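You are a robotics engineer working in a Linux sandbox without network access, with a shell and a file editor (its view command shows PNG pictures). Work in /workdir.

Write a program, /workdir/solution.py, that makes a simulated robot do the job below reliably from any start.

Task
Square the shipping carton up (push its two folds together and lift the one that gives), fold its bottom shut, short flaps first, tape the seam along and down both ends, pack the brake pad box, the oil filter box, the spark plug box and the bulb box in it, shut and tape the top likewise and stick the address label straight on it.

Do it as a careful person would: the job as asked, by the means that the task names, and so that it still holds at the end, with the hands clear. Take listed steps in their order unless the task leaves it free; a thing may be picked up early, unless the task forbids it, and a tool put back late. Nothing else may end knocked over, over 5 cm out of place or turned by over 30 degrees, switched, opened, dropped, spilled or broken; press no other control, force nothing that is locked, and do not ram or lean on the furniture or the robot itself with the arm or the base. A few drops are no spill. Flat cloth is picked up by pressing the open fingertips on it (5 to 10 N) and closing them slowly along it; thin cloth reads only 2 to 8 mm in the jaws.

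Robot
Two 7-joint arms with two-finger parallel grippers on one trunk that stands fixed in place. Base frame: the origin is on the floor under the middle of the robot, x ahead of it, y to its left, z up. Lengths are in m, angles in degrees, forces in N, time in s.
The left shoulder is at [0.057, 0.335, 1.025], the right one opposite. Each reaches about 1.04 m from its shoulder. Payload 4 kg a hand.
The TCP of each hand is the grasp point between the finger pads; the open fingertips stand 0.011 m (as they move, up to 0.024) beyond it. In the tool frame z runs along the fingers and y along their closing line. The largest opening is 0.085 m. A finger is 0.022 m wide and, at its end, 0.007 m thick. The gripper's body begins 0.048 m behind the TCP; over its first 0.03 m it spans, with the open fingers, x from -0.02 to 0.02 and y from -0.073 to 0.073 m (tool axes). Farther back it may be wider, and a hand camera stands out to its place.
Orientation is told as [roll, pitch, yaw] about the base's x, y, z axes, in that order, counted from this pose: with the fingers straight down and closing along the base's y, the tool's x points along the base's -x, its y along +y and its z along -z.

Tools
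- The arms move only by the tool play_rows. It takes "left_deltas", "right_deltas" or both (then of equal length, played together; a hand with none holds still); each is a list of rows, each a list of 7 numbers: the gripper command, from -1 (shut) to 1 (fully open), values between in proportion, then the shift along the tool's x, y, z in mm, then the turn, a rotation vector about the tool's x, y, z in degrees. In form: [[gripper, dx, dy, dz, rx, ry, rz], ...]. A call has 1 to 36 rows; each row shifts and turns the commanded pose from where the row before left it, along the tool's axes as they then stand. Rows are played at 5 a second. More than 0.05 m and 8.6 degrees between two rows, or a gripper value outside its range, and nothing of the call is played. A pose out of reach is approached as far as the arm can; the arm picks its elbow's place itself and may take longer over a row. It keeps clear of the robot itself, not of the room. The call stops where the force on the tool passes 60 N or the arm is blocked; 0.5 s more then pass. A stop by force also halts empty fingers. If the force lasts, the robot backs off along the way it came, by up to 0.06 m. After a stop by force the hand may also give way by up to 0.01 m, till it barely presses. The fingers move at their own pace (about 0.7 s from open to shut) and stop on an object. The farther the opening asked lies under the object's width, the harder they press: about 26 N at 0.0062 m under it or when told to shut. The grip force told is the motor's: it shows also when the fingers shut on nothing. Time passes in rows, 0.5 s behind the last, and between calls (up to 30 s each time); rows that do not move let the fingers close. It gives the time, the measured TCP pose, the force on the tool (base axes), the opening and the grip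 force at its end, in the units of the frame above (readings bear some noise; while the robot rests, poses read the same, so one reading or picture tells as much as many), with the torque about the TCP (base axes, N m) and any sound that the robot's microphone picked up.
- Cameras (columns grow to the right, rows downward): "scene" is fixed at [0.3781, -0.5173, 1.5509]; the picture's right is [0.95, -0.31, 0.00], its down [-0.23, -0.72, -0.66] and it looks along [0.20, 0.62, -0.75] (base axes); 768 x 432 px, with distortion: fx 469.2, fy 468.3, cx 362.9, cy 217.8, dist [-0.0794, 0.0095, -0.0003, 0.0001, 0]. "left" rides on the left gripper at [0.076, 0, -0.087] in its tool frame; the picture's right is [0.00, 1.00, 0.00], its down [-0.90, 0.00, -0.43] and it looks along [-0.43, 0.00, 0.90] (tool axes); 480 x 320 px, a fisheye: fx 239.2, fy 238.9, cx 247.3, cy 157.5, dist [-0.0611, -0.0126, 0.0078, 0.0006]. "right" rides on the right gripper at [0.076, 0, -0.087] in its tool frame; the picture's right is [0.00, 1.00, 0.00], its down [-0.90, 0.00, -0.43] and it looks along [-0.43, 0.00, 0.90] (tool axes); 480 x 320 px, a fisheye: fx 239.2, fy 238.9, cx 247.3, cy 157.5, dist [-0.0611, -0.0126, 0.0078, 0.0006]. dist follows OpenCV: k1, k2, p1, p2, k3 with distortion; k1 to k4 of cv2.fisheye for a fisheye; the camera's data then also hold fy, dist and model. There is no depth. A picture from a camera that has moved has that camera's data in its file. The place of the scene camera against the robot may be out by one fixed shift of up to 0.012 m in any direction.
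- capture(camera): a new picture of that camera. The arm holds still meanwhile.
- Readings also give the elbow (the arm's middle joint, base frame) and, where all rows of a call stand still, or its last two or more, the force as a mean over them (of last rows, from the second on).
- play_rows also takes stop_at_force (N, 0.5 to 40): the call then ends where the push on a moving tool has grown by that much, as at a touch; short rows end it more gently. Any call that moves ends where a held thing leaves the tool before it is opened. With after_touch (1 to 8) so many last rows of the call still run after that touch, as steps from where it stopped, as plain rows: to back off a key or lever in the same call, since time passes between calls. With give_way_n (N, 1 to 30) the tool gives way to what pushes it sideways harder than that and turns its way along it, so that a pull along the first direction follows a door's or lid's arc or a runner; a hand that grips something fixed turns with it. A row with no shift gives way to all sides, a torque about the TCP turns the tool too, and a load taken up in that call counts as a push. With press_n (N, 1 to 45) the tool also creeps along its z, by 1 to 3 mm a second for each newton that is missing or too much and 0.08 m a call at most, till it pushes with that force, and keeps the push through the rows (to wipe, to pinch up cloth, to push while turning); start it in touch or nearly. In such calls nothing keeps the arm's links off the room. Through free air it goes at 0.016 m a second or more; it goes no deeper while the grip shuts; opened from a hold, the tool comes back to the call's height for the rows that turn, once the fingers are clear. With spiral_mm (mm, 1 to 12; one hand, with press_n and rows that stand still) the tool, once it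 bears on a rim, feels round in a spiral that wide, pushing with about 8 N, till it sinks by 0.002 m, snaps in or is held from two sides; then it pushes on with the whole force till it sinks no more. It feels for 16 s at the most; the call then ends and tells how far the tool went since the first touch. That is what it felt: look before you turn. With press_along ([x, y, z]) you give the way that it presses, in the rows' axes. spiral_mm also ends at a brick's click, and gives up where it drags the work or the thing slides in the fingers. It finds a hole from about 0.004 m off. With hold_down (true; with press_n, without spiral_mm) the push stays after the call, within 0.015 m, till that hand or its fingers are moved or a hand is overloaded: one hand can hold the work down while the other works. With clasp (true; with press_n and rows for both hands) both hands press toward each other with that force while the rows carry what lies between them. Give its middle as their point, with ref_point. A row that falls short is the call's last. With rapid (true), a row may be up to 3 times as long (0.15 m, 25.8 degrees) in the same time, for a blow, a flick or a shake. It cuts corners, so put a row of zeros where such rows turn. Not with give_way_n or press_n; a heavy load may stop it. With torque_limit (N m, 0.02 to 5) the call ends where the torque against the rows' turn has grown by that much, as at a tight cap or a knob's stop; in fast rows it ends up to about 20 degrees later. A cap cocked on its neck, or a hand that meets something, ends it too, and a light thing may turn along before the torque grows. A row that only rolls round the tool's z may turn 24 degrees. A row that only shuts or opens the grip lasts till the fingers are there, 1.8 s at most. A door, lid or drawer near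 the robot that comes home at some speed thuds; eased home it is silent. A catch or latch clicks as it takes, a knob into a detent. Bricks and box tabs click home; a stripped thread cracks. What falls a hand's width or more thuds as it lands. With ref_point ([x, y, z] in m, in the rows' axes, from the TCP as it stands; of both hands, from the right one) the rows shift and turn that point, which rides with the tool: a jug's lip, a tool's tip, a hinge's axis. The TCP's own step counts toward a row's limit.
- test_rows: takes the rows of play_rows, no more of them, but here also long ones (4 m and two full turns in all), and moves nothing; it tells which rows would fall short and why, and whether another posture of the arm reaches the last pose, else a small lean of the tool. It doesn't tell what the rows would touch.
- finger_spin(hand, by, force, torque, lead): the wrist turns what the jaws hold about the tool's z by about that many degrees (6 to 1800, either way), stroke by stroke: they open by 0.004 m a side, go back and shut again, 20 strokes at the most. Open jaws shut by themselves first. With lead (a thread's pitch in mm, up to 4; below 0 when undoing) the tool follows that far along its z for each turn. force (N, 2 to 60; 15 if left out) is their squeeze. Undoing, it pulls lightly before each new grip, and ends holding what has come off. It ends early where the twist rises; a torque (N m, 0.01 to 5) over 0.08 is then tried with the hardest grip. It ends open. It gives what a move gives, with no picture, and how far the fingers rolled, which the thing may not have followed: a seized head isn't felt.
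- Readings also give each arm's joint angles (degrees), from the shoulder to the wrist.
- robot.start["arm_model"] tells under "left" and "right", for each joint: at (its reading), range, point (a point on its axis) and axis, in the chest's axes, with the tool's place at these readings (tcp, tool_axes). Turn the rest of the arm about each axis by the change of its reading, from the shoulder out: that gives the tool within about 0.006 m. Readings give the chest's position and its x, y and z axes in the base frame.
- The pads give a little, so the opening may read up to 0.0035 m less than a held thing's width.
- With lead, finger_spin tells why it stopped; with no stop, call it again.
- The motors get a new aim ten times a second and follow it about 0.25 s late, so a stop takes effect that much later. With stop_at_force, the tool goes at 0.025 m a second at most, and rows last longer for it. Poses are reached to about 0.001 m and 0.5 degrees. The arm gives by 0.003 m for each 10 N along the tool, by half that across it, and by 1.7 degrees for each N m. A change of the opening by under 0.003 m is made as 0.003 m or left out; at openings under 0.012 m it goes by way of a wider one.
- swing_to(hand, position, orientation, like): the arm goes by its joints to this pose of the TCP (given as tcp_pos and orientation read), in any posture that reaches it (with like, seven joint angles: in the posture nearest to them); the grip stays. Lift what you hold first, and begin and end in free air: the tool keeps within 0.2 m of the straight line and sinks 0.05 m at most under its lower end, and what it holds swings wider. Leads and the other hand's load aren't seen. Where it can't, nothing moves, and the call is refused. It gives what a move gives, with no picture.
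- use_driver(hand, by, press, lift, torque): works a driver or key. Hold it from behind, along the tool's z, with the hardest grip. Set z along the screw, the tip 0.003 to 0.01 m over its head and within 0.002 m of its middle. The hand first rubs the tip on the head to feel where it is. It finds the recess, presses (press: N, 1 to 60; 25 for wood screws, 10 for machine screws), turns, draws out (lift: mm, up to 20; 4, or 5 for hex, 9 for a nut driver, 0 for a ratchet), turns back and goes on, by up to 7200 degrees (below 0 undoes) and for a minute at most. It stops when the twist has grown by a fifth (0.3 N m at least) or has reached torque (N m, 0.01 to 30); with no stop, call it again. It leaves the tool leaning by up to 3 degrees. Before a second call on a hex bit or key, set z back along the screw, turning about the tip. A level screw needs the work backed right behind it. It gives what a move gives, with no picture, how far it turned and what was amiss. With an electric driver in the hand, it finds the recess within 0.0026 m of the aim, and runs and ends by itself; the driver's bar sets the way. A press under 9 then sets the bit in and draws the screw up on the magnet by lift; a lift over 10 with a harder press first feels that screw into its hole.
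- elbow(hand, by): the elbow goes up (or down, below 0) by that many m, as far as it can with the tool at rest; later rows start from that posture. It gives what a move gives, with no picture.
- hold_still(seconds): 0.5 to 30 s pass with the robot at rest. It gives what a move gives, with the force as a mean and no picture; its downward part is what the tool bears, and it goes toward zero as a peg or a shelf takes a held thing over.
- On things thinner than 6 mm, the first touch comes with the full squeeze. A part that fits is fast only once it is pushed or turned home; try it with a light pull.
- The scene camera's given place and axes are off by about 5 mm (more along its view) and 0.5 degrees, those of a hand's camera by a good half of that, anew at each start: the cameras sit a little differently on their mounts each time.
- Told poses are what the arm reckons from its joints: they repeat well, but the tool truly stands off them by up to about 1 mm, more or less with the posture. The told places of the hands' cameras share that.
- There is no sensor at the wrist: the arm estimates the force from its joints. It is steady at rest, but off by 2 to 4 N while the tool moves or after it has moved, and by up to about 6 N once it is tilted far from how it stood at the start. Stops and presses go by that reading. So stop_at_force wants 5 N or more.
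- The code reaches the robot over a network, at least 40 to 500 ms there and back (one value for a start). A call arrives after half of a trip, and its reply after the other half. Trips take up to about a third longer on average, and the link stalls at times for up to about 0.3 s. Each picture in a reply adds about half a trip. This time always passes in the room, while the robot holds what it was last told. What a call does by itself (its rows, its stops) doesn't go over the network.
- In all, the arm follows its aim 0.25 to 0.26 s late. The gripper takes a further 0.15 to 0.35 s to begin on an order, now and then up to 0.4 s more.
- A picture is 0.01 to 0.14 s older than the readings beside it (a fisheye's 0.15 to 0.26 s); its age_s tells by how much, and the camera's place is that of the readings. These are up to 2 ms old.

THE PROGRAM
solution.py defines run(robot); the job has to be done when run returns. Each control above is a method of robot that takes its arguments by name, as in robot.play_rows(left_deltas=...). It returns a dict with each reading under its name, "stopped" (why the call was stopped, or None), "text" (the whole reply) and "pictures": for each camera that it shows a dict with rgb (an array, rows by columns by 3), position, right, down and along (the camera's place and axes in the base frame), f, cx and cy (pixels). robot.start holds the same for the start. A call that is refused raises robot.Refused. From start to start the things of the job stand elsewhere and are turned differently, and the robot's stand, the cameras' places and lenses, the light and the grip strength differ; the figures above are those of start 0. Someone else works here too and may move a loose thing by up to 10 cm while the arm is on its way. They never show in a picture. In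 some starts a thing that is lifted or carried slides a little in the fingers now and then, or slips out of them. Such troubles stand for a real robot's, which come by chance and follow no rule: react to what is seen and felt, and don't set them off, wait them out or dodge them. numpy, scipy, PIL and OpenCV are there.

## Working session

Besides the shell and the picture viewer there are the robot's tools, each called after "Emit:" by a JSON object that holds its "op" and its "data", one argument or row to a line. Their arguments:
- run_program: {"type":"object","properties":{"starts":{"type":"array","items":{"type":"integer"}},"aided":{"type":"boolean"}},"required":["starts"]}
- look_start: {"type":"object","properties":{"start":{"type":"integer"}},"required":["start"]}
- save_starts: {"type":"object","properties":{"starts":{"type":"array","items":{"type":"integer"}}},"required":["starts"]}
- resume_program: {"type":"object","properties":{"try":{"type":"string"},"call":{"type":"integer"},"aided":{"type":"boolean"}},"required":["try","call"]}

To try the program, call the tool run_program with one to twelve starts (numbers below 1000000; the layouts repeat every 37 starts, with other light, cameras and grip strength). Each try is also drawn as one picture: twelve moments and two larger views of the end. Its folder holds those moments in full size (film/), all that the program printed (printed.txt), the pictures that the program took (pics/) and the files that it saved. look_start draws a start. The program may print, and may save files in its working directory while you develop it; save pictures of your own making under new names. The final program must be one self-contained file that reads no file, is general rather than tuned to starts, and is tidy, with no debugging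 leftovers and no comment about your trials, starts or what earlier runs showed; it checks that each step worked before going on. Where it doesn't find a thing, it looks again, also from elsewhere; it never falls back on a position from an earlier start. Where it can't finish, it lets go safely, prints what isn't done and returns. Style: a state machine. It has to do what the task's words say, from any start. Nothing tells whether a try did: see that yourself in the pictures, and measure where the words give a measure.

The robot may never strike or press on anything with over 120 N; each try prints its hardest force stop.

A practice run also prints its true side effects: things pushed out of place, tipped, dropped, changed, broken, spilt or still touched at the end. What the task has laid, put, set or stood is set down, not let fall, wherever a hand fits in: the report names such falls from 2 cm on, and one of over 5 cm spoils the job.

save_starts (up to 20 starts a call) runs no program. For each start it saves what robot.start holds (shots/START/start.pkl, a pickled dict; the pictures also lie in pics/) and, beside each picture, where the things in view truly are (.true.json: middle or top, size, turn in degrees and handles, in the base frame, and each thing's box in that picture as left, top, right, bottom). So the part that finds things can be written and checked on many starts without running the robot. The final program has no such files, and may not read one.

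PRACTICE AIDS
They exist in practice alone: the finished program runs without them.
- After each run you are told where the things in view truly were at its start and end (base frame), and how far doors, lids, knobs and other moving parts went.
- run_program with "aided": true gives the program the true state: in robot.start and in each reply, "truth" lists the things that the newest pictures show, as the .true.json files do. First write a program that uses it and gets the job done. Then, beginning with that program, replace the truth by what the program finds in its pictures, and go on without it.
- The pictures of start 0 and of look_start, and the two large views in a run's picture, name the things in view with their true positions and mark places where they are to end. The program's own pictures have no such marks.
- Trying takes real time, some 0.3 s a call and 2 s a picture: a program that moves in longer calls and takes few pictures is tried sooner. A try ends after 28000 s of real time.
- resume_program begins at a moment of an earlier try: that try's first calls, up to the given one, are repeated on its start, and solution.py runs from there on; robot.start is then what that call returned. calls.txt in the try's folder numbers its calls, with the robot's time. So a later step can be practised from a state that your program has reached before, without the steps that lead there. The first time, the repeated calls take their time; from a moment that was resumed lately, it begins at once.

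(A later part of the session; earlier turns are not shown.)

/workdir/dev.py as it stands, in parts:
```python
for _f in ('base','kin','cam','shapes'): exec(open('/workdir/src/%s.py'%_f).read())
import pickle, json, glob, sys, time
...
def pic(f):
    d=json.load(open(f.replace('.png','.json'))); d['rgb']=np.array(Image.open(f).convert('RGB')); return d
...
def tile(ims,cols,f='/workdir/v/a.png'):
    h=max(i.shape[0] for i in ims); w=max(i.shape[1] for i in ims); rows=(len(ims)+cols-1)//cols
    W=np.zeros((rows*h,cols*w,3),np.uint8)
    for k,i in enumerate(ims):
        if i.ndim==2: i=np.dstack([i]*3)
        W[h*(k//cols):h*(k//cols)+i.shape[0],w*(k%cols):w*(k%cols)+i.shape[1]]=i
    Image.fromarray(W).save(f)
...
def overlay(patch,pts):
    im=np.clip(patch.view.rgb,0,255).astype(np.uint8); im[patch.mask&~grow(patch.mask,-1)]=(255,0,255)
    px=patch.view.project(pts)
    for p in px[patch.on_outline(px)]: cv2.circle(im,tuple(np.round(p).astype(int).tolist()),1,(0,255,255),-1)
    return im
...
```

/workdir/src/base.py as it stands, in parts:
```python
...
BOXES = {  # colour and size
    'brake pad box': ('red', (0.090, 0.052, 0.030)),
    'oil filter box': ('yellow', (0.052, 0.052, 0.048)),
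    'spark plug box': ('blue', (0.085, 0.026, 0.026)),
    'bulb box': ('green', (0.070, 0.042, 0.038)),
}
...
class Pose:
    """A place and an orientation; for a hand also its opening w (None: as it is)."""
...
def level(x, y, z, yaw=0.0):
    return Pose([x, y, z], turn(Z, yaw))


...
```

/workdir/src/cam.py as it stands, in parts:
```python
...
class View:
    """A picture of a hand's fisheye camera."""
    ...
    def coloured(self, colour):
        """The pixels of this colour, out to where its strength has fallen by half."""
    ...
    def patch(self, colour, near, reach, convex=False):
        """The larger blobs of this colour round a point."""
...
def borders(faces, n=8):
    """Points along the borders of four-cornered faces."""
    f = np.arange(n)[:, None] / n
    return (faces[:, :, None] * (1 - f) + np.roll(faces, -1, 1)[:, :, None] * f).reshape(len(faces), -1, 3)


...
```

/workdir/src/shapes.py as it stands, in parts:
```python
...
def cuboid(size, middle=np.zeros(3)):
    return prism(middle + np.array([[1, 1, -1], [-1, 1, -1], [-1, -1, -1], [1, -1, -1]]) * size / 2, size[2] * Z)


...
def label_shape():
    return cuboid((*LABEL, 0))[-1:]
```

Emit:
{"op": "run_program", "data": {
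  "starts": [5,19,32,17],
  "aided": true
}}

```text
start 5: the program ran to its end; ended at 325 s after 133 calls; force stops 0; side effects: pk bulb is still touched; picture: runs/045_start5/film.png
truly, at the start (base frame, m): shipping carton middle [0.615, 0.01, 0.742], turned -90.0 degrees; brake pad box middle [0.491, 0.229, 0.755], turned 143.0 degrees; shipping carton inside top [0.572, 0.01, 0.818], turned -90.0 degrees; oil filter box middle [0.52, 0.335, 0.764], turned -102.0 degrees; spark plug box middle [0.605, 0.215, 0.753], turned -90.0 degrees; bulb box middle [0.61, 0.335, 0.759], turned -81.0 degrees; address label middle [0.762, 0.255, 0.815], turned -90.0 degrees; shipping carton back bottom flap middle [0.528, -0.14, 0.751], turned to 0.0 degrees (shut 90.0, open 0.0); shipping carton right bottom flap middle [0.532, -0.175, 0.744], turned to -0.0 degrees (shut 90.0, open 0.0); shipping carton front bottom flap middle [0.528, 0.01, 0.742], turned to 0.0 degrees (shut 90.0, open 0.0); shipping carton left bottom flap middle [0.532, 0.045, 0.748], turned to 0.0 degrees (shut 90.0, open 0.0); shipping carton back wall middle [0.614, -0.14, 0.751], turned to 178.0 degrees (shut 90.0, open 0.0); shipping carton right wall middle [0.614, -0.175, 0.744], turned to 2.0 degrees (shut 90.0, open 0.0); shipping carton left wall middle [0.615, 0.045, 0.748], turned to 2.0 degrees (shut 90.0, open 0.0); label feeder middle [0.765, 0.255, 0.777], turned -90.0 degrees; shipping carton back top flap middle [0.701, -0.14, 0.751], turned to 0.0 degrees (shut 90.0, open 0.0)
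truly, at the end (base frame, m): shipping carton middle [0.49, 0.002, 0.742], turned -90.0 degrees; brake pad box middle [0.491, 0.229, 0.755], turned 143.0 degrees; oil filter box middle [0.52, 0.335, 0.764], turned -102.0 degrees; spark plug box middle [0.655, 0.156, 0.753], turned -74.0 degrees; bulb box middle [0.61, 0.335, 0.759], turned -81.0 degrees; address label middle [0.762, 0.255, 0.815], turned -90.0 degrees; label feeder middle [0.765, 0.255, 0.777], turned -90.0 degrees; shipping carton left top flap middle [0.572, 0.115, 0.819], turned to 1.4 degrees (shut 90.0, open 0.0); shipping carton left wall middle [0.489, 0.115, 0.819], turned to 90.9 degrees (shut 90.0, open 0.0); shipping carton right wall middle [0.491, -0.109, 0.819], turned to 90.9 degrees (shut 90.0, open 0.0); shipping carton right top flap middle [0.573, -0.107, 0.819], turned to 1.3 degrees (shut 90.0, open 0.0); shipping carton right bottom flap middle [0.443, -0.071, 0.818], turned to 85.6 degrees (shut 90.0, open 0.0); shipping carton back wall middle [0.49, 0.004, 0.895], turned to 89.1 degrees (shut 90.0, open 0.0); shipping carton back top flap middle [0.576, 0.005, 0.895], turned to 0.7 degrees (shut 90.0, open 0.0); shipping carton back bottom flap middle [0.415, 0.004, 0.868], turned to 45.3 degrees (shut 90.0, open 0.0); shipping carton front top flap middle [0.576, 0.002, 0.742], turned to 0.4 degrees (shut 90.0, open 0.0)
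truly, parts that move: shipping carton back bottom flap turns from 90 (shut) to 0 (open) degrees: 0 at the start, 0 to 90.3 on the way, 45.3 at the end; shipping carton right bottom flap turns from 90 (shut) to 0 (open) degrees: -0 at the start, -0 to 94.8 on the way, 85.6 at the end; shipping carton front bottom flap turns from 90 (shut) to 0 (open) degrees: 0 at the start, -10.3 to 4.5 on the way, 1.2 at the end; shipping carton left bottom flap turns from 90 (shut) to 0 (open) degrees: 0 at the start, 0 to 104.6 on the way, 87.4 at the end; shipping carton back wall turns from 90 (shut) to 0 (open) degrees: 178 at the start, 46.9 to 178 on the way, 89.1 at the end; shipping carton right wall turns from 90 (shut) to 0 (open) degrees: 2 at the start, 2 to 133.1 on the way, 90.9 at the end; shipping carton left wall turns from 90 (shut) to 0 (open) degrees: 2 at the start, 2 to 133.1 on the way, 90.9 at the end; shipping carton back top flap turns from 90 (shut) to 0 (open) degrees: 0 at the start, -5.4 to 1.2 on the way, 0.7 at the end
TROUBLE 133 something is in the way of the bulb box [('pack', 1130)]

start 19: the program ran to its end; ended at 382 s after 147 calls; force stops 1, the hardest at 77 N; side effects: pk carton back is still touched; pk filter is still touched; picture: runs/045_start19/film.png
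truly, at the start (base frame, m): shipping carton middle [0.569, -0.016, 0.742], turned -88.0 degrees; brake pad box middle [0.503, 0.234, 0.755], turned 28.0 degrees; shipping carton inside top [0.527, -0.018, 0.818], turned -88.0 degrees; oil filter box middle [0.524, 0.347, 0.764], turned -110.0 degrees; spark plug box middle [0.599, 0.184, 0.753], turned -106.0 degrees; bulb box middle [0.606, 0.337, 0.759], turned -71.0 degrees; address label middle [0.768, 0.211, 0.815], turned -118.0 degrees; shipping carton back bottom flap middle [0.489, -0.17, 0.751], turned to 0.0 degrees (shut 90.0, open 0.0); shipping carton front bottom flap middle [0.482, -0.02, 0.742], turned to 0.0 degrees (shut 90.0, open 0.0); shipping carton left bottom flap middle [0.485, 0.015, 0.748], turned to 0.0 degrees (shut 90.0, open 0.0); shipping carton right bottom flap middle [0.494, -0.205, 0.744], turned to -0.0 degrees (shut 90.0, open 0.0); shipping carton back wall middle [0.575, -0.166, 0.751], turned to 178.0 degrees (shut 90.0, open 0.0); shipping carton left wall middle [0.567, 0.019, 0.748], turned to 2.0 degrees (shut 90.0, open 0.0); shipping carton back top flap middle [0.661, -0.162, 0.751], turned to 0.0 degrees (shut 90.0, open 0.0); shipping carton front top flap middle [0.655, -0.013, 0.742], turned to 0.0 degrees (shut 90.0, open 0.0); shipping carton left top flap middle [0.65, 0.022, 0.748], turned to 0.0 degrees (shut 90.0, open 0.0)
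truly, at the end (base frame, m): brake pad box middle [0.503, 0.234, 0.755], turned 28.0 degrees; oil filter box middle [0.542, -0.05, 0.923], turned 0.0 degrees; spark plug box middle [0.599, 0.184, 0.753], turned -106.0 degrees; bulb box middle [0.606, 0.337, 0.759], turned -71.0 degrees; address label middle [0.768, 0.211, 0.815], turned -118.0 degrees; shipping carton back top flap middle [0.572, -0.034, 0.895], turned to 0.2 degrees (shut 90.0, open 0.0); shipping carton back wall middle [0.486, -0.035, 0.896], turned to 92.6 degrees (shut 90.0, open 0.0); shipping carton right top flap middle [0.568, -0.142, 0.818], turned to 1.4 degrees (shut 90.0, open 0.0); shipping carton back bottom flap middle [0.411, -0.035, 0.87], turned to 45.7 degrees (shut 90.0, open 0.0); shipping carton right wall middle [0.486, -0.143, 0.819], turned to 87.4 degrees (shut 90.0, open 0.0); shipping carton left top flap middle [0.567, 0.08, 0.818], turned to 1.4 degrees (shut 90.0, open 0.0); shipping carton left bottom flap middle [0.436, 0.042, 0.818], turned to 84.1 degrees (shut 90.0, open 0.0); shipping carton left wall middle [0.484, 0.08, 0.819], turned to 87.4 degrees (shut 90.0, open 0.0); shipping carton front top flap middle [0.57, -0.028, 0.742], turned to 1.1 degrees (shut 90.0, open 0.0); shipping carton front bottom flap middle [0.397, -0.029, 0.743], turned to -0.4 degrees (shut 90.0, open 0.0); red tape gun middle [0.706, -0.348, 0.769], turned 9.0 degrees
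truly, parts that move: shipping carton back bottom flap turns from 90 (shut) to 0 (open) degrees: 0 at the start, 0 to 90.3 on the way, 45.7 at the end; shipping carton front bottom flap turns from 90 (shut) to 0 (open) degrees: 0 at the start, -10.7 to 4.2 on the way, -0.4 at the end; shipping carton left bottom flap turns from 90 (shut) to 0 (open) degrees: 0 at the start, 0 to 105 on the way, 84.1 at the end; shipping carton right bottom flap turns from 90 (shut) to 0 (open) degrees: -0 at the start, -0 to 92.3 on the way, 85.9 at the end; shipping carton back wall turns from 90 (shut) to 0 (open) degrees: 178 at the start, 47.5 to 178 on the way, 92.6 at the end; shipping carton left wall turns from 90 (shut) to 0 (open) degrees: 2 at the start, 2 to 132.5 on the way, 87.4 at the end; shipping carton back top flap turns from 90 (shut) to 0 (open) degrees: 0 at the start, -7 to 1 on the way, 0.2 at the end; shipping carton front top flap turns from 90 (shut) to 0 (open) degrees: 0 at the start, 0 to 2.4 on the way, 1.1 at the end
TROUBLE 147 stopped in row 8 (left hand): the force on the tool passed its limit at 77 N (the readings are from after the stop); the commanded pose is now the measured one [('pack', 1135), ('move', 308), ('play', 336)]

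start 32: the program ran to its end; ended at 320 s after 137 calls; force stops 0; side effects: pk bulb is still touched; picture: runs/045_start32/film.png
truly, at the start (base frame, m): brake pad box middle [0.64, 0.22, 0.755], turned 91.0 degrees; shipping carton inside top [0.649, 0.027, 0.818], turned -100.0 degrees; oil filter box middle [0.615, 0.332, 0.764], turned -112.0 degrees; spark plug box middle [0.722, 0.204, 0.753], turned -71.0 degrees; bulb box middle [0.719, 0.377, 0.759], turned -81.0 degrees; address label middle [0.861, 0.202, 0.815], turned -108.0 degrees; shipping carton back bottom flap middle [0.58, -0.113, 0.751], turned to 0.0 degrees (shut 90.0, open 0.0); door middle [0.101, 0.522, 0.999], turned to 0.0 degrees (shut 0.0, open 100.0); shipping carton right bottom flap middle [0.577, -0.148, 0.744], turned to -0.0 degrees (shut 90.0, open 0.0); shipping carton left bottom flap middle [0.616, 0.069, 0.748], turned to 0.0 degrees (shut 90.0, open 0.0)
truly, at the end (base frame, m): shipping carton middle [0.59, -0.011, 0.742], turned -90.0 degrees; brake pad box middle [0.64, 0.22, 0.755], turned 91.0 degrees; oil filter box middle [0.615, 0.332, 0.764], turned -112.0 degrees; spark plug box middle [0.722, 0.204, 0.753], turned -71.0 degrees; bulb box middle [0.719, 0.377, 0.759], turned -81.0 degrees; address label middle [0.861, 0.202, 0.815], turned -108.0 degrees; label feeder middle [0.864, 0.201, 0.777], turned -108.0 degrees; shipping carton right wall middle [0.591, -0.122, 0.819], turned to 90.6 degrees (shut 90.0, open 0.0); shipping carton left top flap middle [0.672, 0.101, 0.819], turned to 1.5 degrees (shut 90.0, open 0.0); shipping carton right top flap middle [0.673, -0.121, 0.819], turned to 1.4 degrees (shut 90.0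, open 0.0); shipping carton back wall middle [0.59, -0.009, 0.895], turned to 89.4 degrees (shut 90.0, open 0.0); shipping carton left wall middle [0.589, 0.102, 0.819], turned to 90.6 degrees (shut 90.0, open 0.0); shipping carton back top flap middle [0.676, -0.009, 0.895], turned to 1.0 degrees (shut 90.0, open 0.0); shipping carton back bottom flap middle [0.515, -0.01, 0.868], turned to 45.8 degrees (shut 90.0, open 0.0); red tape gun middle [0.732, -0.397, 0.769], turned 9.0 degrees; carton leaflet middle [1.077, 0.24, 0.873], turned -88.0 degrees
truly, parts that move: shipping carton back bottom flap turns from 90 (shut) to 0 (open) degrees: 0 at the start, 0 to 90.3 on the way, 45.8 at the end; door turns from 0 (shut) to 100 (open) degrees: 0 at the start, 0 to 0 on the way, 0 at the end; shipping carton right bottom flap turns from 90 (shut) to 0 (open) degrees: -0 at the start, -0 to 91.7 on the way, 85.9 at the end; shipping carton left bottom flap turns from 90 (shut) to 0 (open) degrees: 0 at the start, 0 to 103.7 on the way, 87.2 at the end; shipping carton right top flap turns from 90 (shut) to 0 (open) degrees: -0 at the start, -0 to 2.7 on the way, 1.4 at the end; shipping carton back top flap turns from 90 (shut) to 0 (open) degrees: 0 at the start, -4.5 to 1.3 on the way, 1 at the end; shipping carton right wall turns from 90 (shut) to 0 (open) degrees: 2 at the start, 2 to 132.5 on the way, 90.6 at the end; shipping carton back wall turns from 90 (shut) to 0 (open) degrees: 178 at the start, 47.5 to 178 on the way, 89.4 at the end
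TROUBLE 137 something is in the way of the bulb box [('pack', 1130)]

start 17: the program ran to its end; ended at 370 s after 139 calls; force stops 1, the hardest at 61 N; side effects: pk carton back is still touched; pk filter is still touched; picture: runs/045_start17/film.png
truly, at the start (base frame, m): brake pad box middle [0.486, 0.294, 0.755], turned -82.0 degrees; shipping carton inside top [0.544, 0.125, 0.818], turned -89.0 degrees; oil filter box middle [0.538, 0.4, 0.764], turned -90.0 degrees; spark plug box middle [0.618, 0.328, 0.753], turned -128.0 degrees; bulb box middle [0.618, 0.432, 0.759], turned -69.0 degrees; address label middle [0.765, 0.344, 0.815], turned -69.0 degrees; shipping carton back bottom flap middle [0.504, -0.026, 0.751], turned to 0.0 degrees (shut 90.0, open 0.0); shipping carton right bottom flap middle [0.508, -0.061, 0.744], turned to -0.0 degrees (shut 90.0, open 0.0); shipping carton front bottom flap middle [0.5, 0.124, 0.742], turned to 0.0 degrees (shut 90.0, open 0.0); label feeder middle [0.767, 0.345, 0.777], turned -69.0 degrees; shipping carton left bottom flap middle [0.503, 0.159, 0.748], turned to 0.0 degrees (shut 90.0, open 0.0); shipping carton back wall middle [0.59, -0.024, 0.751], turned to 178.0 degrees (shut 90.0, open 0.0); shipping carton right wall middle [0.591, -0.06, 0.744], turned to 2.0 degrees (shut 90.0, open 0.0); shipping carton left wall middle [0.586, 0.161, 0.748], turned to 2.0 degrees (shut 90.0, open 0.0)
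truly, at the end (base frame, m): shipping carton middle [0.487, 0.069, 0.744], turned -90.0 degrees; brake pad box middle [0.486, 0.294, 0.755], turned -82.0 degrees; oil filter box middle [0.542, 0.045, 0.924], turned 0.0 degrees; spark plug box middle [0.618, 0.328, 0.753], turned -128.0 degrees; bulb box middle [0.618, 0.432, 0.759], turned -69.0 degrees; address label middle [0.765, 0.344, 0.815], turned -69.0 degrees; shipping carton back top flap middle [0.579, 0.062, 0.893], turned to 1.6 degrees (shut 90.0, open 0.0); shipping carton back wall middle [0.493, 0.062, 0.897], turned to 92.6 degrees (shut 90.0, open 0.0); shipping carton back bottom flap middle [0.417, 0.062, 0.873], turned to 44.8 degrees (shut 90.0, open 0.0); shipping carton right top flap middle [0.572, -0.046, 0.817], turned to 1.4 degrees (shut 90.0, open 0.0); shipping carton right wall middle [0.49, -0.046, 0.82], turned to 87.4 degrees (shut 90.0, open 0.0); shipping carton right bottom flap middle [0.445, -0.008, 0.823], turned to 88.6 degrees (shut 90.0, open 0.0); shipping carton left top flap middle [0.572, 0.176, 0.817], turned to 1.4 degrees (shut 90.0, open 0.0); shipping carton left wall middle [0.49, 0.177, 0.82], turned to 87.4 degrees (shut 90.0, open 0.0); shipping carton front top flap middle [0.573, 0.069, 0.742], turned to 2.2 degrees (shut 90.0, open 0.0); shipping carton front bottom flap middle [0.401, 0.069, 0.747], turned to -0.2 degrees (shut 90.0, open 0.0)
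truly, parts that move: shipping carton back bottom flap turns from 90 (shut) to 0 (open) degrees: 0 at the start, 0 to 90.3 on the way, 44.8 at the end; shipping carton right bottom flap turns from 90 (shut) to 0 (open) degrees: -0 at the start, -0 to 92 on the way, 88.6 at the end; shipping carton front bottom flap turns from 90 (shut) to 0 (open) degrees: 0 at the start, -2.1 to 4.3 on the way, -0.2 at the end; shipping carton left bottom flap turns from 90 (shut) to 0 (open) degrees: 0 at the start, 0 to 104.4 on the way, 84 at the end; shipping carton back wall turns from 90 (shut) to 0 (open) degrees: 178 at the start, 47.3 to 178 on the way, 92.6 at the end; shipping carton right wall turns from 90 (shut) to 0 (open) degrees: 2 at the start, 2 to 132.7 on the way, 87.4 at the end; shipping carton left wall turns from 90 (shut) to 0 (open) degrees: 2 at the start, 2 to 132.7 on the way, 87.4 at the end; shipping carton right top flap turns from 90 (shut) to 0 (open) degrees: -0 at the start, -0 to 2.6 on the way, 1.4 at the end
TROUBLE 139 stopped in row 8 (left hand): the force on the tool passed its limit at 61 N (the readings are from after the stop); the commanded pose is now the measured one [('pack', 1135), ('move', 308), ('play', 336)]
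```

```bash
cd /workdir; ls runs/045_start5; cut -c1-200 runs/045_start5/out.txt | head -32; for n in 19 32 17; do head -12 runs/045_start$n/out.txt | grep -v '^#'| cut -c1-170; done
```

```text
calls.txt
film
film.png
log.jsonl
out.txt
pics
printed.txt
solution.py
states.jsonl
# survey call 0 t 0.0
# lay_out call 4 t 13.7
   see 7 carton [0.6158, -0.0659, 0.74, -0.2179] [] 1.0 | true [0.6145, -0.065, 0.746] -0.3 lw=2
# square call 7 t 17.6
# stand call 17 t 55.8
   see 20 carton [0.616, -0.083, 0.74, 0.2584] [88.82] 0.93 | true [0.615, -0.082, 0.819] 0.5 lw=88.9
# fold call 27 t 81.5
   see 30 carton [0.5457, -0.0821, 0.8643, 0.9568] [0.38 3.5  1.27 2.33] 0.95 | true [0.545, -0.08, 0.864] 0.5 lw=88.4
   dbg 35 [0.544, -0.0855, 0.864] 1.5 fbf=2.5 lbf=104.6 lw=88.3 rbf=94.8
   see 49 carton [0.585, -0.0869, 0.8643, -29.2883] [ 2.2  89.9  45.85 90.82] 0.88 | true [0.5845, -0.0875, 0.864] -29.6 Kbf=46.5 fbf=1.4 ftf=1.3 lbf=88.6 lw=92.3 rbf=84.4
# take_gun call 55 t 139.6
   see 58 carton [0.5873, -0.0772, 0.8643, 43.0187] [ 0.34 89.95 41.65 89.55] 0.81 | true [0.5855, -0.075, 0.864] 43.0 Kbf=41.5 fbf=-1.3 lbf=88.1 lw=91.7 rbf=84.1
   see 60 tape gun [0.7793, -0.4473, 0.769, -0.0303] [] 0.96 | true ([0.64, -0.395, 0.769], 0.0, 0, [[0.547, -0.412, 0.769]])
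# tape call 65 t 157.2
  ! 76 tape:1080 stopped in row 3 (left hand): the held thing left the tool
   see 92 carton [0.6426, -0.1696, 0.8643, 42.1005] [89.46 90.   54.39 90.  ] 0.87 | true Kbf=48.7 fbf=-1.4 ftf=1.3 lbf=88.4 ltf=1.3 lw=91.7 rbf=85.3
   see 95 carton [0.6423, -0.1691, 0.8643, 42.652] [88.48 89.92 53.8  89.98] 0.77 | true [0.64, -0.168, 0.864] 42.8 Kbf=48.7 fbf=-1.4 ftf=1.3 lbf=88.4 ltf=1.3 lw=91.7 rbf=85.3
# turn_over call 102 t 259.8
   see 105 carton [0.5608, -0.0806, 0.8643, -3.1971] [90.71 89.86 91.11 90.62] 0.73 | true [0.5605, -0.0805, 0.864] -2.8 Kbf=46.5 fbf=0.8 lbf=88.6 ltf=1.3 lw=92.4 rbf=84.3
   see 115 carton [0.537, -0.0824, 0.79, -0.0114] [-33.38  14.65   2.18  13.42] 0.68 | true [0.494, -0.081, 0.819] 0.5 Kbf=45.3 Ktf=0.7 fbf=1.2 ltf=1.3 lw=90.9 rtf=1.3
# pack call 121 t 306.3
   see 124 carton [0.5336, 0.0024, 0.79, 0.1965] [-35.06  15.     2.87  11.88] 0.67 | true [0.49, 0.003, 0.819] 0.5 Kbf=45.3 Ktf=0.7 fbf=1.2 ltf=1.4 lw=90.9 rtf=1.3
   see 126 bulb box [0.597, 0.3393, 0.759, -111.4761] [0.07 0.04 0.04] 0.5 | true ([0.61, 0.335, 0.759], -81.0, 0, '')
   see 128 bulb box [0.6253, 0.342, 0.759, 125.7993] [0.07 0.04 0.04] 0.59 | true ([0.61, 0.335, 0.759], -81.0, 0, '')
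  ! 133 pack:1129  row 1 (left hand): the force on the tool changed by as much as was asked; the commanded pose now lies on the row's line, as far along as the tool got
   see 7 carton [0.5716, -0.0909, 0.74, 2.3377] [] 0.97 | true lw=2
  ! 12 lay_out:970 stopped in row 3 (right hand): the held thing left the tool
   see 16 carton [0.5555, -0.0935, 0.74, 0.8049] [] 1.0 | true lw=2
   see 29 carton [0.5555, -0.1113, 0.74, 0.9269] [88.03] 0.96 | true [0.5565, -0.112, 0.819] 1.3 lw=88
   see 39 carton [0.5355, -0.0784, 0.8643, -0.0756] [0.46 2.22 0.8  1.88] 0.95 | true [0.5365, -0.079, 0.864] 0.3 lw=88.9
   dbg 44 [0.5355, -0.082, 0.864] 0.8 fbf=2.4 lbf=104.6 lw=88 rbf=92.3
   see 7 carton [0.6784, -0.0551, 0.74, -10.4004] [] 0.96 | true [0.6775, -0.0545, 0.746] -10.2 lw=2
  ! 12 lay_out:970 stopped in row 3 (right hand): the held thing left the tool
   see 16 carton [0.6602, -0.0823, 0.74, -1.1788] [] 0.94 | true [0.6595, -0.0815, 0.746] -0.8 lw=2
   see 29 carton [0.6595, -0.102, 0.74, -0.5482] [88.18] 0.96 | true [0.6595, -0.101, 0.819] -0.8 lw=88.1
   see 39 carton [0.6444, -0.1055, 0.8643, 0.7136] [-0.54  1.99  1.09  0.53] 0.97 | true [0.644, -0.1035, 0.864] 0.0 lw=88.6
   dbg 44 [0.6425, -0.1075, 0.864] 1.3 fbf=2.3 lbf=103.7 lw=88.1 rbf=91.7
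   see 7 carton [0.5885, 0.0508, 0.74, 1.212] [] 0.97 | true [0.5885, 0.0505, 0.746] 1.3 lw=2
   see 20 carton [0.5886, 0.033, 0.74, 1.2429] [88.11] 0.95 | true [0.5885, 0.033, 0.819] 1.3 lw=88.3
  ! 26 stand:1013/roll:1007 stopped in row 4 (left hand): the held thing left the tool
   see 31 carton [0.5364, 0.0286, 0.8643, 0.8339] [-0.29  1.94  0.85  1.75] 0.96 | true [0.5365, 0.0295, 0.864] 0.3 lw=88.8
   dbg 36 [0.535, 0.028, 0.864] 1.5 fbf=2.4 lbf=104.4 lw=88 rbf=92
   see 50 carton [0.5762, 0.0281, 0.8643, -30.4932] [ 1.49 90.43 44.1  90.48] 0.9 | true [0.5765, 0.027, 0.864] -30.9 Kbf=45.5 fbf=1.4 ftf=1.6 lbf=88.6 lw=92.3 rbf=84.2
```

```bash
cd /workdir; cat >> dev.py <<'E'
for _f in ('paths','grips','fits'): exec(open('/workdir/src/%s.py'%_f).read())
def undump(d): return Pose(*d['Pose']) if 'Pose' in d else np.array(d['arr']) if 'arr' in d else d
def states(run): return [json.loads(l,object_hook=undump) for l in open('/workdir/runs/%s/states.jsonl'%run)]
def log(run): return [json.loads(l) for l in open('/workdir/runs/%s/log.jsonl'%run)]
def shot(run,call):
    """the View of the capture with this call number"""
    caps=[d for d in log(run) if d['name']=='capture']; F=sorted(glob.glob('/workdir/runs/%s/pics/*.png'%run))[-len(caps):]
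    i=[d['n'] for d in caps].index(call); cam=caps[i]['kw']['camera']; assert cam in F[i]
    if cam=='scene': return pic(F[i])['rgb']
    e=states(run)[-1]['eyes']; return View(pic(F[i]),e['grey'][cam],e['mount'][cam])
def rgb(run,call):
    v=shot(run,call); return v if isinstance(v,np.ndarray) else v.rgb.clip(0,255).astype(np.uint8)
E
cat > t.py <<'E'
from dev import *
ims=[]
for run in ('045_start5','045_start32','045_start19'):
    S=states(run)[-1]['job']; v=shot(run,3); P=S['label']; print(P.p,P.yaw,S['gun'].p,S['gun'].yaw,[(b[0].p[:2].round(3).tolist(),round(b[0].yaw)) for b in S['boxes'].values()],states(run)[-1]['eyes']['mount'])
    ims.append(overlay(v.patch('white',P.p,0.12,True),P@borders(label_shape())))
for c in (126,128):
    v=shot('045_start5',c); P=level(0.61,0.335,0.759,-81); ims.append(overlay(v.patch('green',P.p,0.2,True),P@borders(cuboid(BOXES['bulb box'][1]))))
ims.append(v.coloured('green')*255)
tile(ims,3)
E
python3 t.py
```

```text
Traceback (most recent call last):
  File "/workdir/t.py", line 4, in <module>
    S=states(run)[-1]['job']; v=shot(run,3); P=S['label']; print(P.p,P.yaw,S['gun'].p,S['gun'].yaw,[(b[0].p[:2].round(3).tolist(),round(b[0].yaw)) for b in S['boxes'].values()],states(run)[-1]['eyes']['mount'])
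                                ~~~~^^^^^^^
  File "/workdir/dev.py", line 39, in shot
    e=states(run)[-1]['eyes']; return View(pic(F[i]),e['grey'][cam],e['mount'][cam])
                                      ~~~~^^^^^^^^^^^^^^^^^^^^^^^^^^^^^^^^^^^^^^^^^^
  File "<string>", line 36, in __init__
cv2.error: OpenCV(4.12.0) /io/opencv/modules/imgproc/src/color.simd_helpers.hpp:94: error: (-2:Unspecified error) in function 'cv::impl::{anonymous}::CvtHelper<VScn, VDcn, VDepth, sizePolicy>::CvtHelper(cv::InputArray, cv::OutputArray, int) [with VScn = cv::impl::{anonymous}::Set<3, 4>; VDcn = cv::impl::{anonymous}::Set<3>; VDepth = cv::impl::{anonymous}::Set<0, 5>; cv::impl::{anonymous}::SizePolicy sizePolicy = cv::impl::<unnamed>::NONE; cv::InputArray = const cv::_InputArray&; cv::OutputArray = const cv::_OutputArray&]'
> Unsupported depth of input image:
>     'VDepth::contains(depth)'
> where
>     'depth' is 6 (CV_64F)
```

View /workdir/v/a.png

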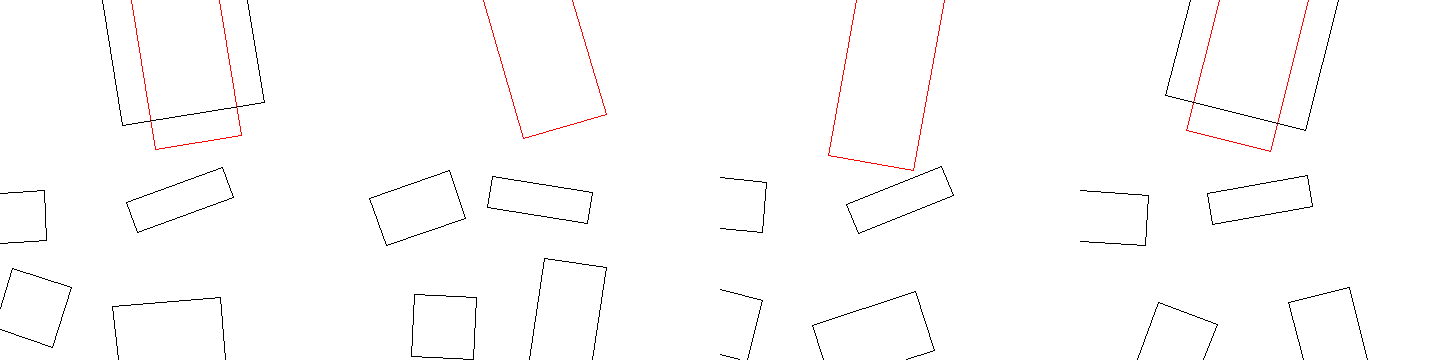

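```bash
cd /workdir && wc -l src/*.py && cat src/base.py src/kin.py
```

```text
  109 src/arms.py
  162 src/base.py
  182 src/cam.py
   69 src/dbg.py
   98 src/eyes.py
   41 src/fits.py
   38 src/grips.py
  284 src/job.py
   98 src/kin.py
    1 src/model.py
  128 src/paths.py
   51 src/shapes.py
 1261 total
"""Squares up, folds, tapes, packs, shuts and labels a shipping carton with two arms.

The job is a state machine (class Job). Each state looks, acts, checks what it did and names the next state.
Lengths are in metres and angles in degrees.
"""
import re

import cv2
import numpy as np
from scipy.ndimage import map_coordinates
from scipy.optimize import least_squares
from scipy.spatial.transform import Rotation as Rot

X, Y, Z = np.eye(3)
SIDE = {'left': 1, 'right': -1}
TABLE = 0.740
OPEN = 0.085
MAX_STRAIN = 10

# The carton's frame lies in the middle of its walls: x across the seam, y along it, z up.
BOARD = 0.0035
HALF_WIDTH, HALF_LENGTH = 0.0785, 0.1135
FLAP = 0.076
LONG_HINGE, SHORT_HINGE = 0.0483, 0.0445
LID = 0.050
OPEN_END = LONG_HINGE + FLAP

BOXES = {  # colour and size
    'brake pad box': ('red', (0.090, 0.052, 0.030)),
    'oil filter box': ('yellow', (0.052, 0.052, 0.048)),
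    'spark plug box': ('blue', (0.085, 0.026, 0.026)),
    'bulb box': ('green', (0.070, 0.042, 0.038)),
}
LABEL = (0.160, 0.072)
FEEDER = (0.118, 0.120, 0.075)


class Trouble(Exception):
    """A step did not go as it should."""


# ---------------------------------------------------------------- geometry

def vec(*values):
    return np.array(values, float)


def unit(v):
    return np.asarray(v, float) / np.linalg.norm(v)


def sind(angle):
    return np.sin(np.radians(angle))


def cosd(angle):
    return np.cos(np.radians(angle))


def wrap(angle, period=360):
    return (np.asarray(angle) + period / 2) % period - period / 2


def skew(a):
    return np.array([[0, -a[2], a[1]], [a[2], 0, -a[0]], [-a[1], a[0], 0]])


def turn(axis, angle):
    return cv2.Rodrigues(unit(axis) * np.radians(angle))[0]


def rotvec(R):
    return cv2.Rodrigues(R)[0].ravel()


def axes(z, x):
    """The orientation with this z axis and its x axis as near to x as can be."""
    z = unit(z)
    x = unit(x - z * (z @ x))
    return np.column_stack([x, np.cross(z, x), z])


FINGERS_DOWN = axes(-Z, -X)


class Pose:
    """A place and an orientation; for a hand also its opening w (None: as it is)."""

    def __init__(self, p, R=np.eye(3), w=None):
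        self.p, self.R, self.w = np.array(p, float), np.array(R, float), w

    def __matmul__(self, other):
        if isinstance(other, Pose):
            return Pose(self.p + self.R @ other.p, self.R @ other.R, other.w)
        return self.p + np.asarray(other, float) @ self.R.T

    def __add__(self, shift):
        return Pose(self.p + shift, self.R, self.w)

    @property
    def yaw(self):
        return np.degrees(np.arctan2(self.R[1, 0], self.R[0, 0]))

    def inv(self):
        return Pose(-self.R.T @ self.p, self.R.T)

    def back(self, distance):
        return self + -distance * self.R[:, 2]

    def at_height(self, z):
        return Pose([*self.p[:2], z], self.R, self.w)

    def jaws(self, w):
        return Pose(self.p, self.R, w)

    def turned(self, axis, angle):
        return Pose(self.p, turn(axis, angle) @ self.R, self.w)


def level(x, y, z, yaw=0.0):
    return Pose([x, y, z], turn(Z, yaw))


def steps(a, b, shift, angle):
    """How many steps of at most this shift and angle lead from pose a to pose b."""
    turned = np.degrees(np.linalg.norm(rotvec(a.R.T @ b.R)))
    return max(1, int(np.ceil(max(np.linalg.norm(b.p - a.p) / shift, turned / angle) - 1e-6)))


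def between(a, b, n):
    """n evenly spaced poses after a, ending at b."""
    whole, w = rotvec(a.R.T @ b.R), a.w if b.w is None else b.w
    return [Pose(a.p + (b.p - a.p) * k / n, a.R @ cv2.Rodrigues(whole * k / n)[0], w) for k in range(1, n + 1)]


# ---------------------------------------------------------------- the hand

CAMERA = Pose([0.076, 0, -0.087], axes([-0.43, 0, 0.903], Y))


def tip_reach(w):
    """How far the fingertips stand beyond the TCP at opening w."""
    return 0.024 - 0.057 * (1 - np.sqrt(1 - ((w / 2 - 0.006) / 0.057) ** 2))


def tip_at(point, R, w, x=0.0, y=0.0):
    """The hand's pose that puts the spot (x, y) of the fingertips' end plane at the point."""
    return Pose(point - R @ vec(x, y, tip_reach(w)), R, w)


def touching(point, normal, R, w):
    """The hand's pose in which the fingertips just touch, at the point, a face with this outward normal."""
    x, y, _ = -np.clip(R.T @ normal * 20, -1, 1)
    return tip_at(point, R, w, 0.011 * x, (w / 2 + 0.007) * y)


def looking(eye, target, down=-X):
    """The pose of the open hand whose camera looks from the eye at the target."""
    along = np.subtract(target, eye)
    return (Pose(eye, axes(along, np.cross(down, along))) @ CAMERA.inv()).jaws(OPEN)


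# ---------------------------------------------------------------- the arms

class Kin:
    """Kinematics of one arm, to foresee the postures that a path leads through."""

    def __init__(self, start, hand):
        model = start['arm_model'][hand]
        origin, chest = np.array(start['chest position']), np.array(start['chest axes'])
        self.side = SIDE[hand]
        self.elbow_room = 0.33  # a wall stands close on the left
        self.at = np.array(model['at'])
        self.lo, self.hi = np.array(model['range']).T
        self.points = np.array(model['point']) @ chest + origin
        self.axes = np.array([unit(a) for a in model['axis']]) @ chest
        self.tool = Pose(model['tcp'] @ chest + origin, Rot.from_matrix((model['tool_axes'] @ chest).T).as_matrix())
        self.K = np.array([skew(a) for a in self.axes])
        self.K2 = self.K @ self.K

    def fk(self, q):
        """The tool's pose, and a point and the axis of each joint."""
        R, t, points, axes_ = np.eye(3), np.zeros(3), np.empty((7, 3)), np.empty((7, 3))
        d = np.radians(np.asarray(q) - self.at)[:, None, None]
        for i, T in enumerate(np.eye(3) + np.sin(d) * self.K + (1 - np.cos(d)) * self.K2):
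            points[i], axes_[i] = R @ self.points[i] + t, R @ self.axes[i]
            R = R @ T
            t = points[i] - R @ self.points[i]
        return Pose(t, R) @ self.tool, points, axes_

    def ik(self, goal, q, fixed=()):
        """The posture nearest to q that reaches the goal, joint limits aside; None if there is none."""
        q = np.array(q, float)
        for _ in range(40):
            tool, points, axes_ = self.fk(q)
            miss = np.r_[goal.p - tool.p, 0.3 * rotvec(goal.R @ tool.R.T)]
            if np.linalg.norm(miss) < 5e-4:
                return q
            J = np.vstack([np.cross(axes_, tool.p - points).T, 0.3 * axes_.T])
            J[:, list(fixed)] = 0
            dq = np.degrees(J.T @ np.linalg.solve(J @ J.T + 1e-4 * np.eye(6), miss))
            q += dq * min(1, 25 / max(1e-9, abs(dq).max()))
        return None

    def trace(self, q, poses):
        """The postures along the straight legs through the poses; None if the arm can't follow."""
        a, out = self.fk(q)[0], [np.array(q, float)]
        for b in poses:
            for c in between(a, b, steps(a, b, 0.04, 8)):
                out.append(self.ik(c, out[-1]))
                if out[-1] is None:
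                    return None
            a = b
        return out

    def strain(self, qs):
        """How awkward the worst of these postures is; from MAX_STRAIN on it is not to be taken."""
        if qs is None:
            return np.inf
        worst = 0
        for q in qs:
            elbow = self.fk(q)[1][3]
            out = self.side * elbow[1]
            room = np.minimum(q - self.lo, self.hi - q)
            cost = np.sum(np.maximum(0, 12 - room) ** 2) / 10 + (q[2] / 70) ** 2 + (q[4] / 130) ** 4
            cost += max(0, 0.2 - out) * 10 + max(0, 1.05 - elbow[2]) * 60
            cost += (max(0, elbow[1] - self.elbow_room) / 0.019) ** 2
            cost += sum(5 * np.exp(-(bend / 22) ** 2 - (cosd(twist) / 0.4) ** 2)  # singular shoulder or wrist
                        for bend, twist in (q[[1, 2]], q[[5, 4]]))
            worst = max(worst, cost)
        return worst

    def postures(self, pose):
        """Postures that reach the pose: the elbow at many places, the wrist either way over."""
        d = pose.p - 0.31 * pose.R[:, 2] - self.points[1]
        seeds = ([-self.side * np.degrees(np.arctan2(d[1], d[0])), 45, 0, 85, a, b, 0]
                 for b in (60, -60) for a in (0, 70, -70))
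        middle = next((q for q in (self.ik(pose, s, [2]) for s in seeds) if q is not None), None)
        found = []
        for sweep in (range(0, 91, 10), range(-10, -91, -10)):
            q = middle
            for j3 in sweep:
                if q is None or (q := self.ik(pose, np.r_[q[:2], j3, q[3:]], [2])) is None:
                    break
                found += [wrap(q), wrap(q * [1, 1, 1, 1, 1, -1, 1] + [0, 0, 0, 0, 180, 0, 180])]
        return [q for q in found if self.strain([q]) < MAX_STRAIN]

    def best_postures(self, path, now):
        """(strain, posture) at the path's start, those first that are near and follow it easily."""
        ranked = []
        def price(strain, q): return strain + abs(q - now).max() / 150
        for q in sorted(self.postures(path[0]), key=lambda q: price(self.strain([q]), q)):
            if len(ranked) > 3 and price(self.strain([q]), q) > price(*ranked[0]):
                break
            strain = self.strain(self.trace(q, path[1:]))
            if strain < MAX_STRAIN:
                ranked = sorted(ranked + [(strain, q)], key=lambda r: price(*r))
        return ranked
```

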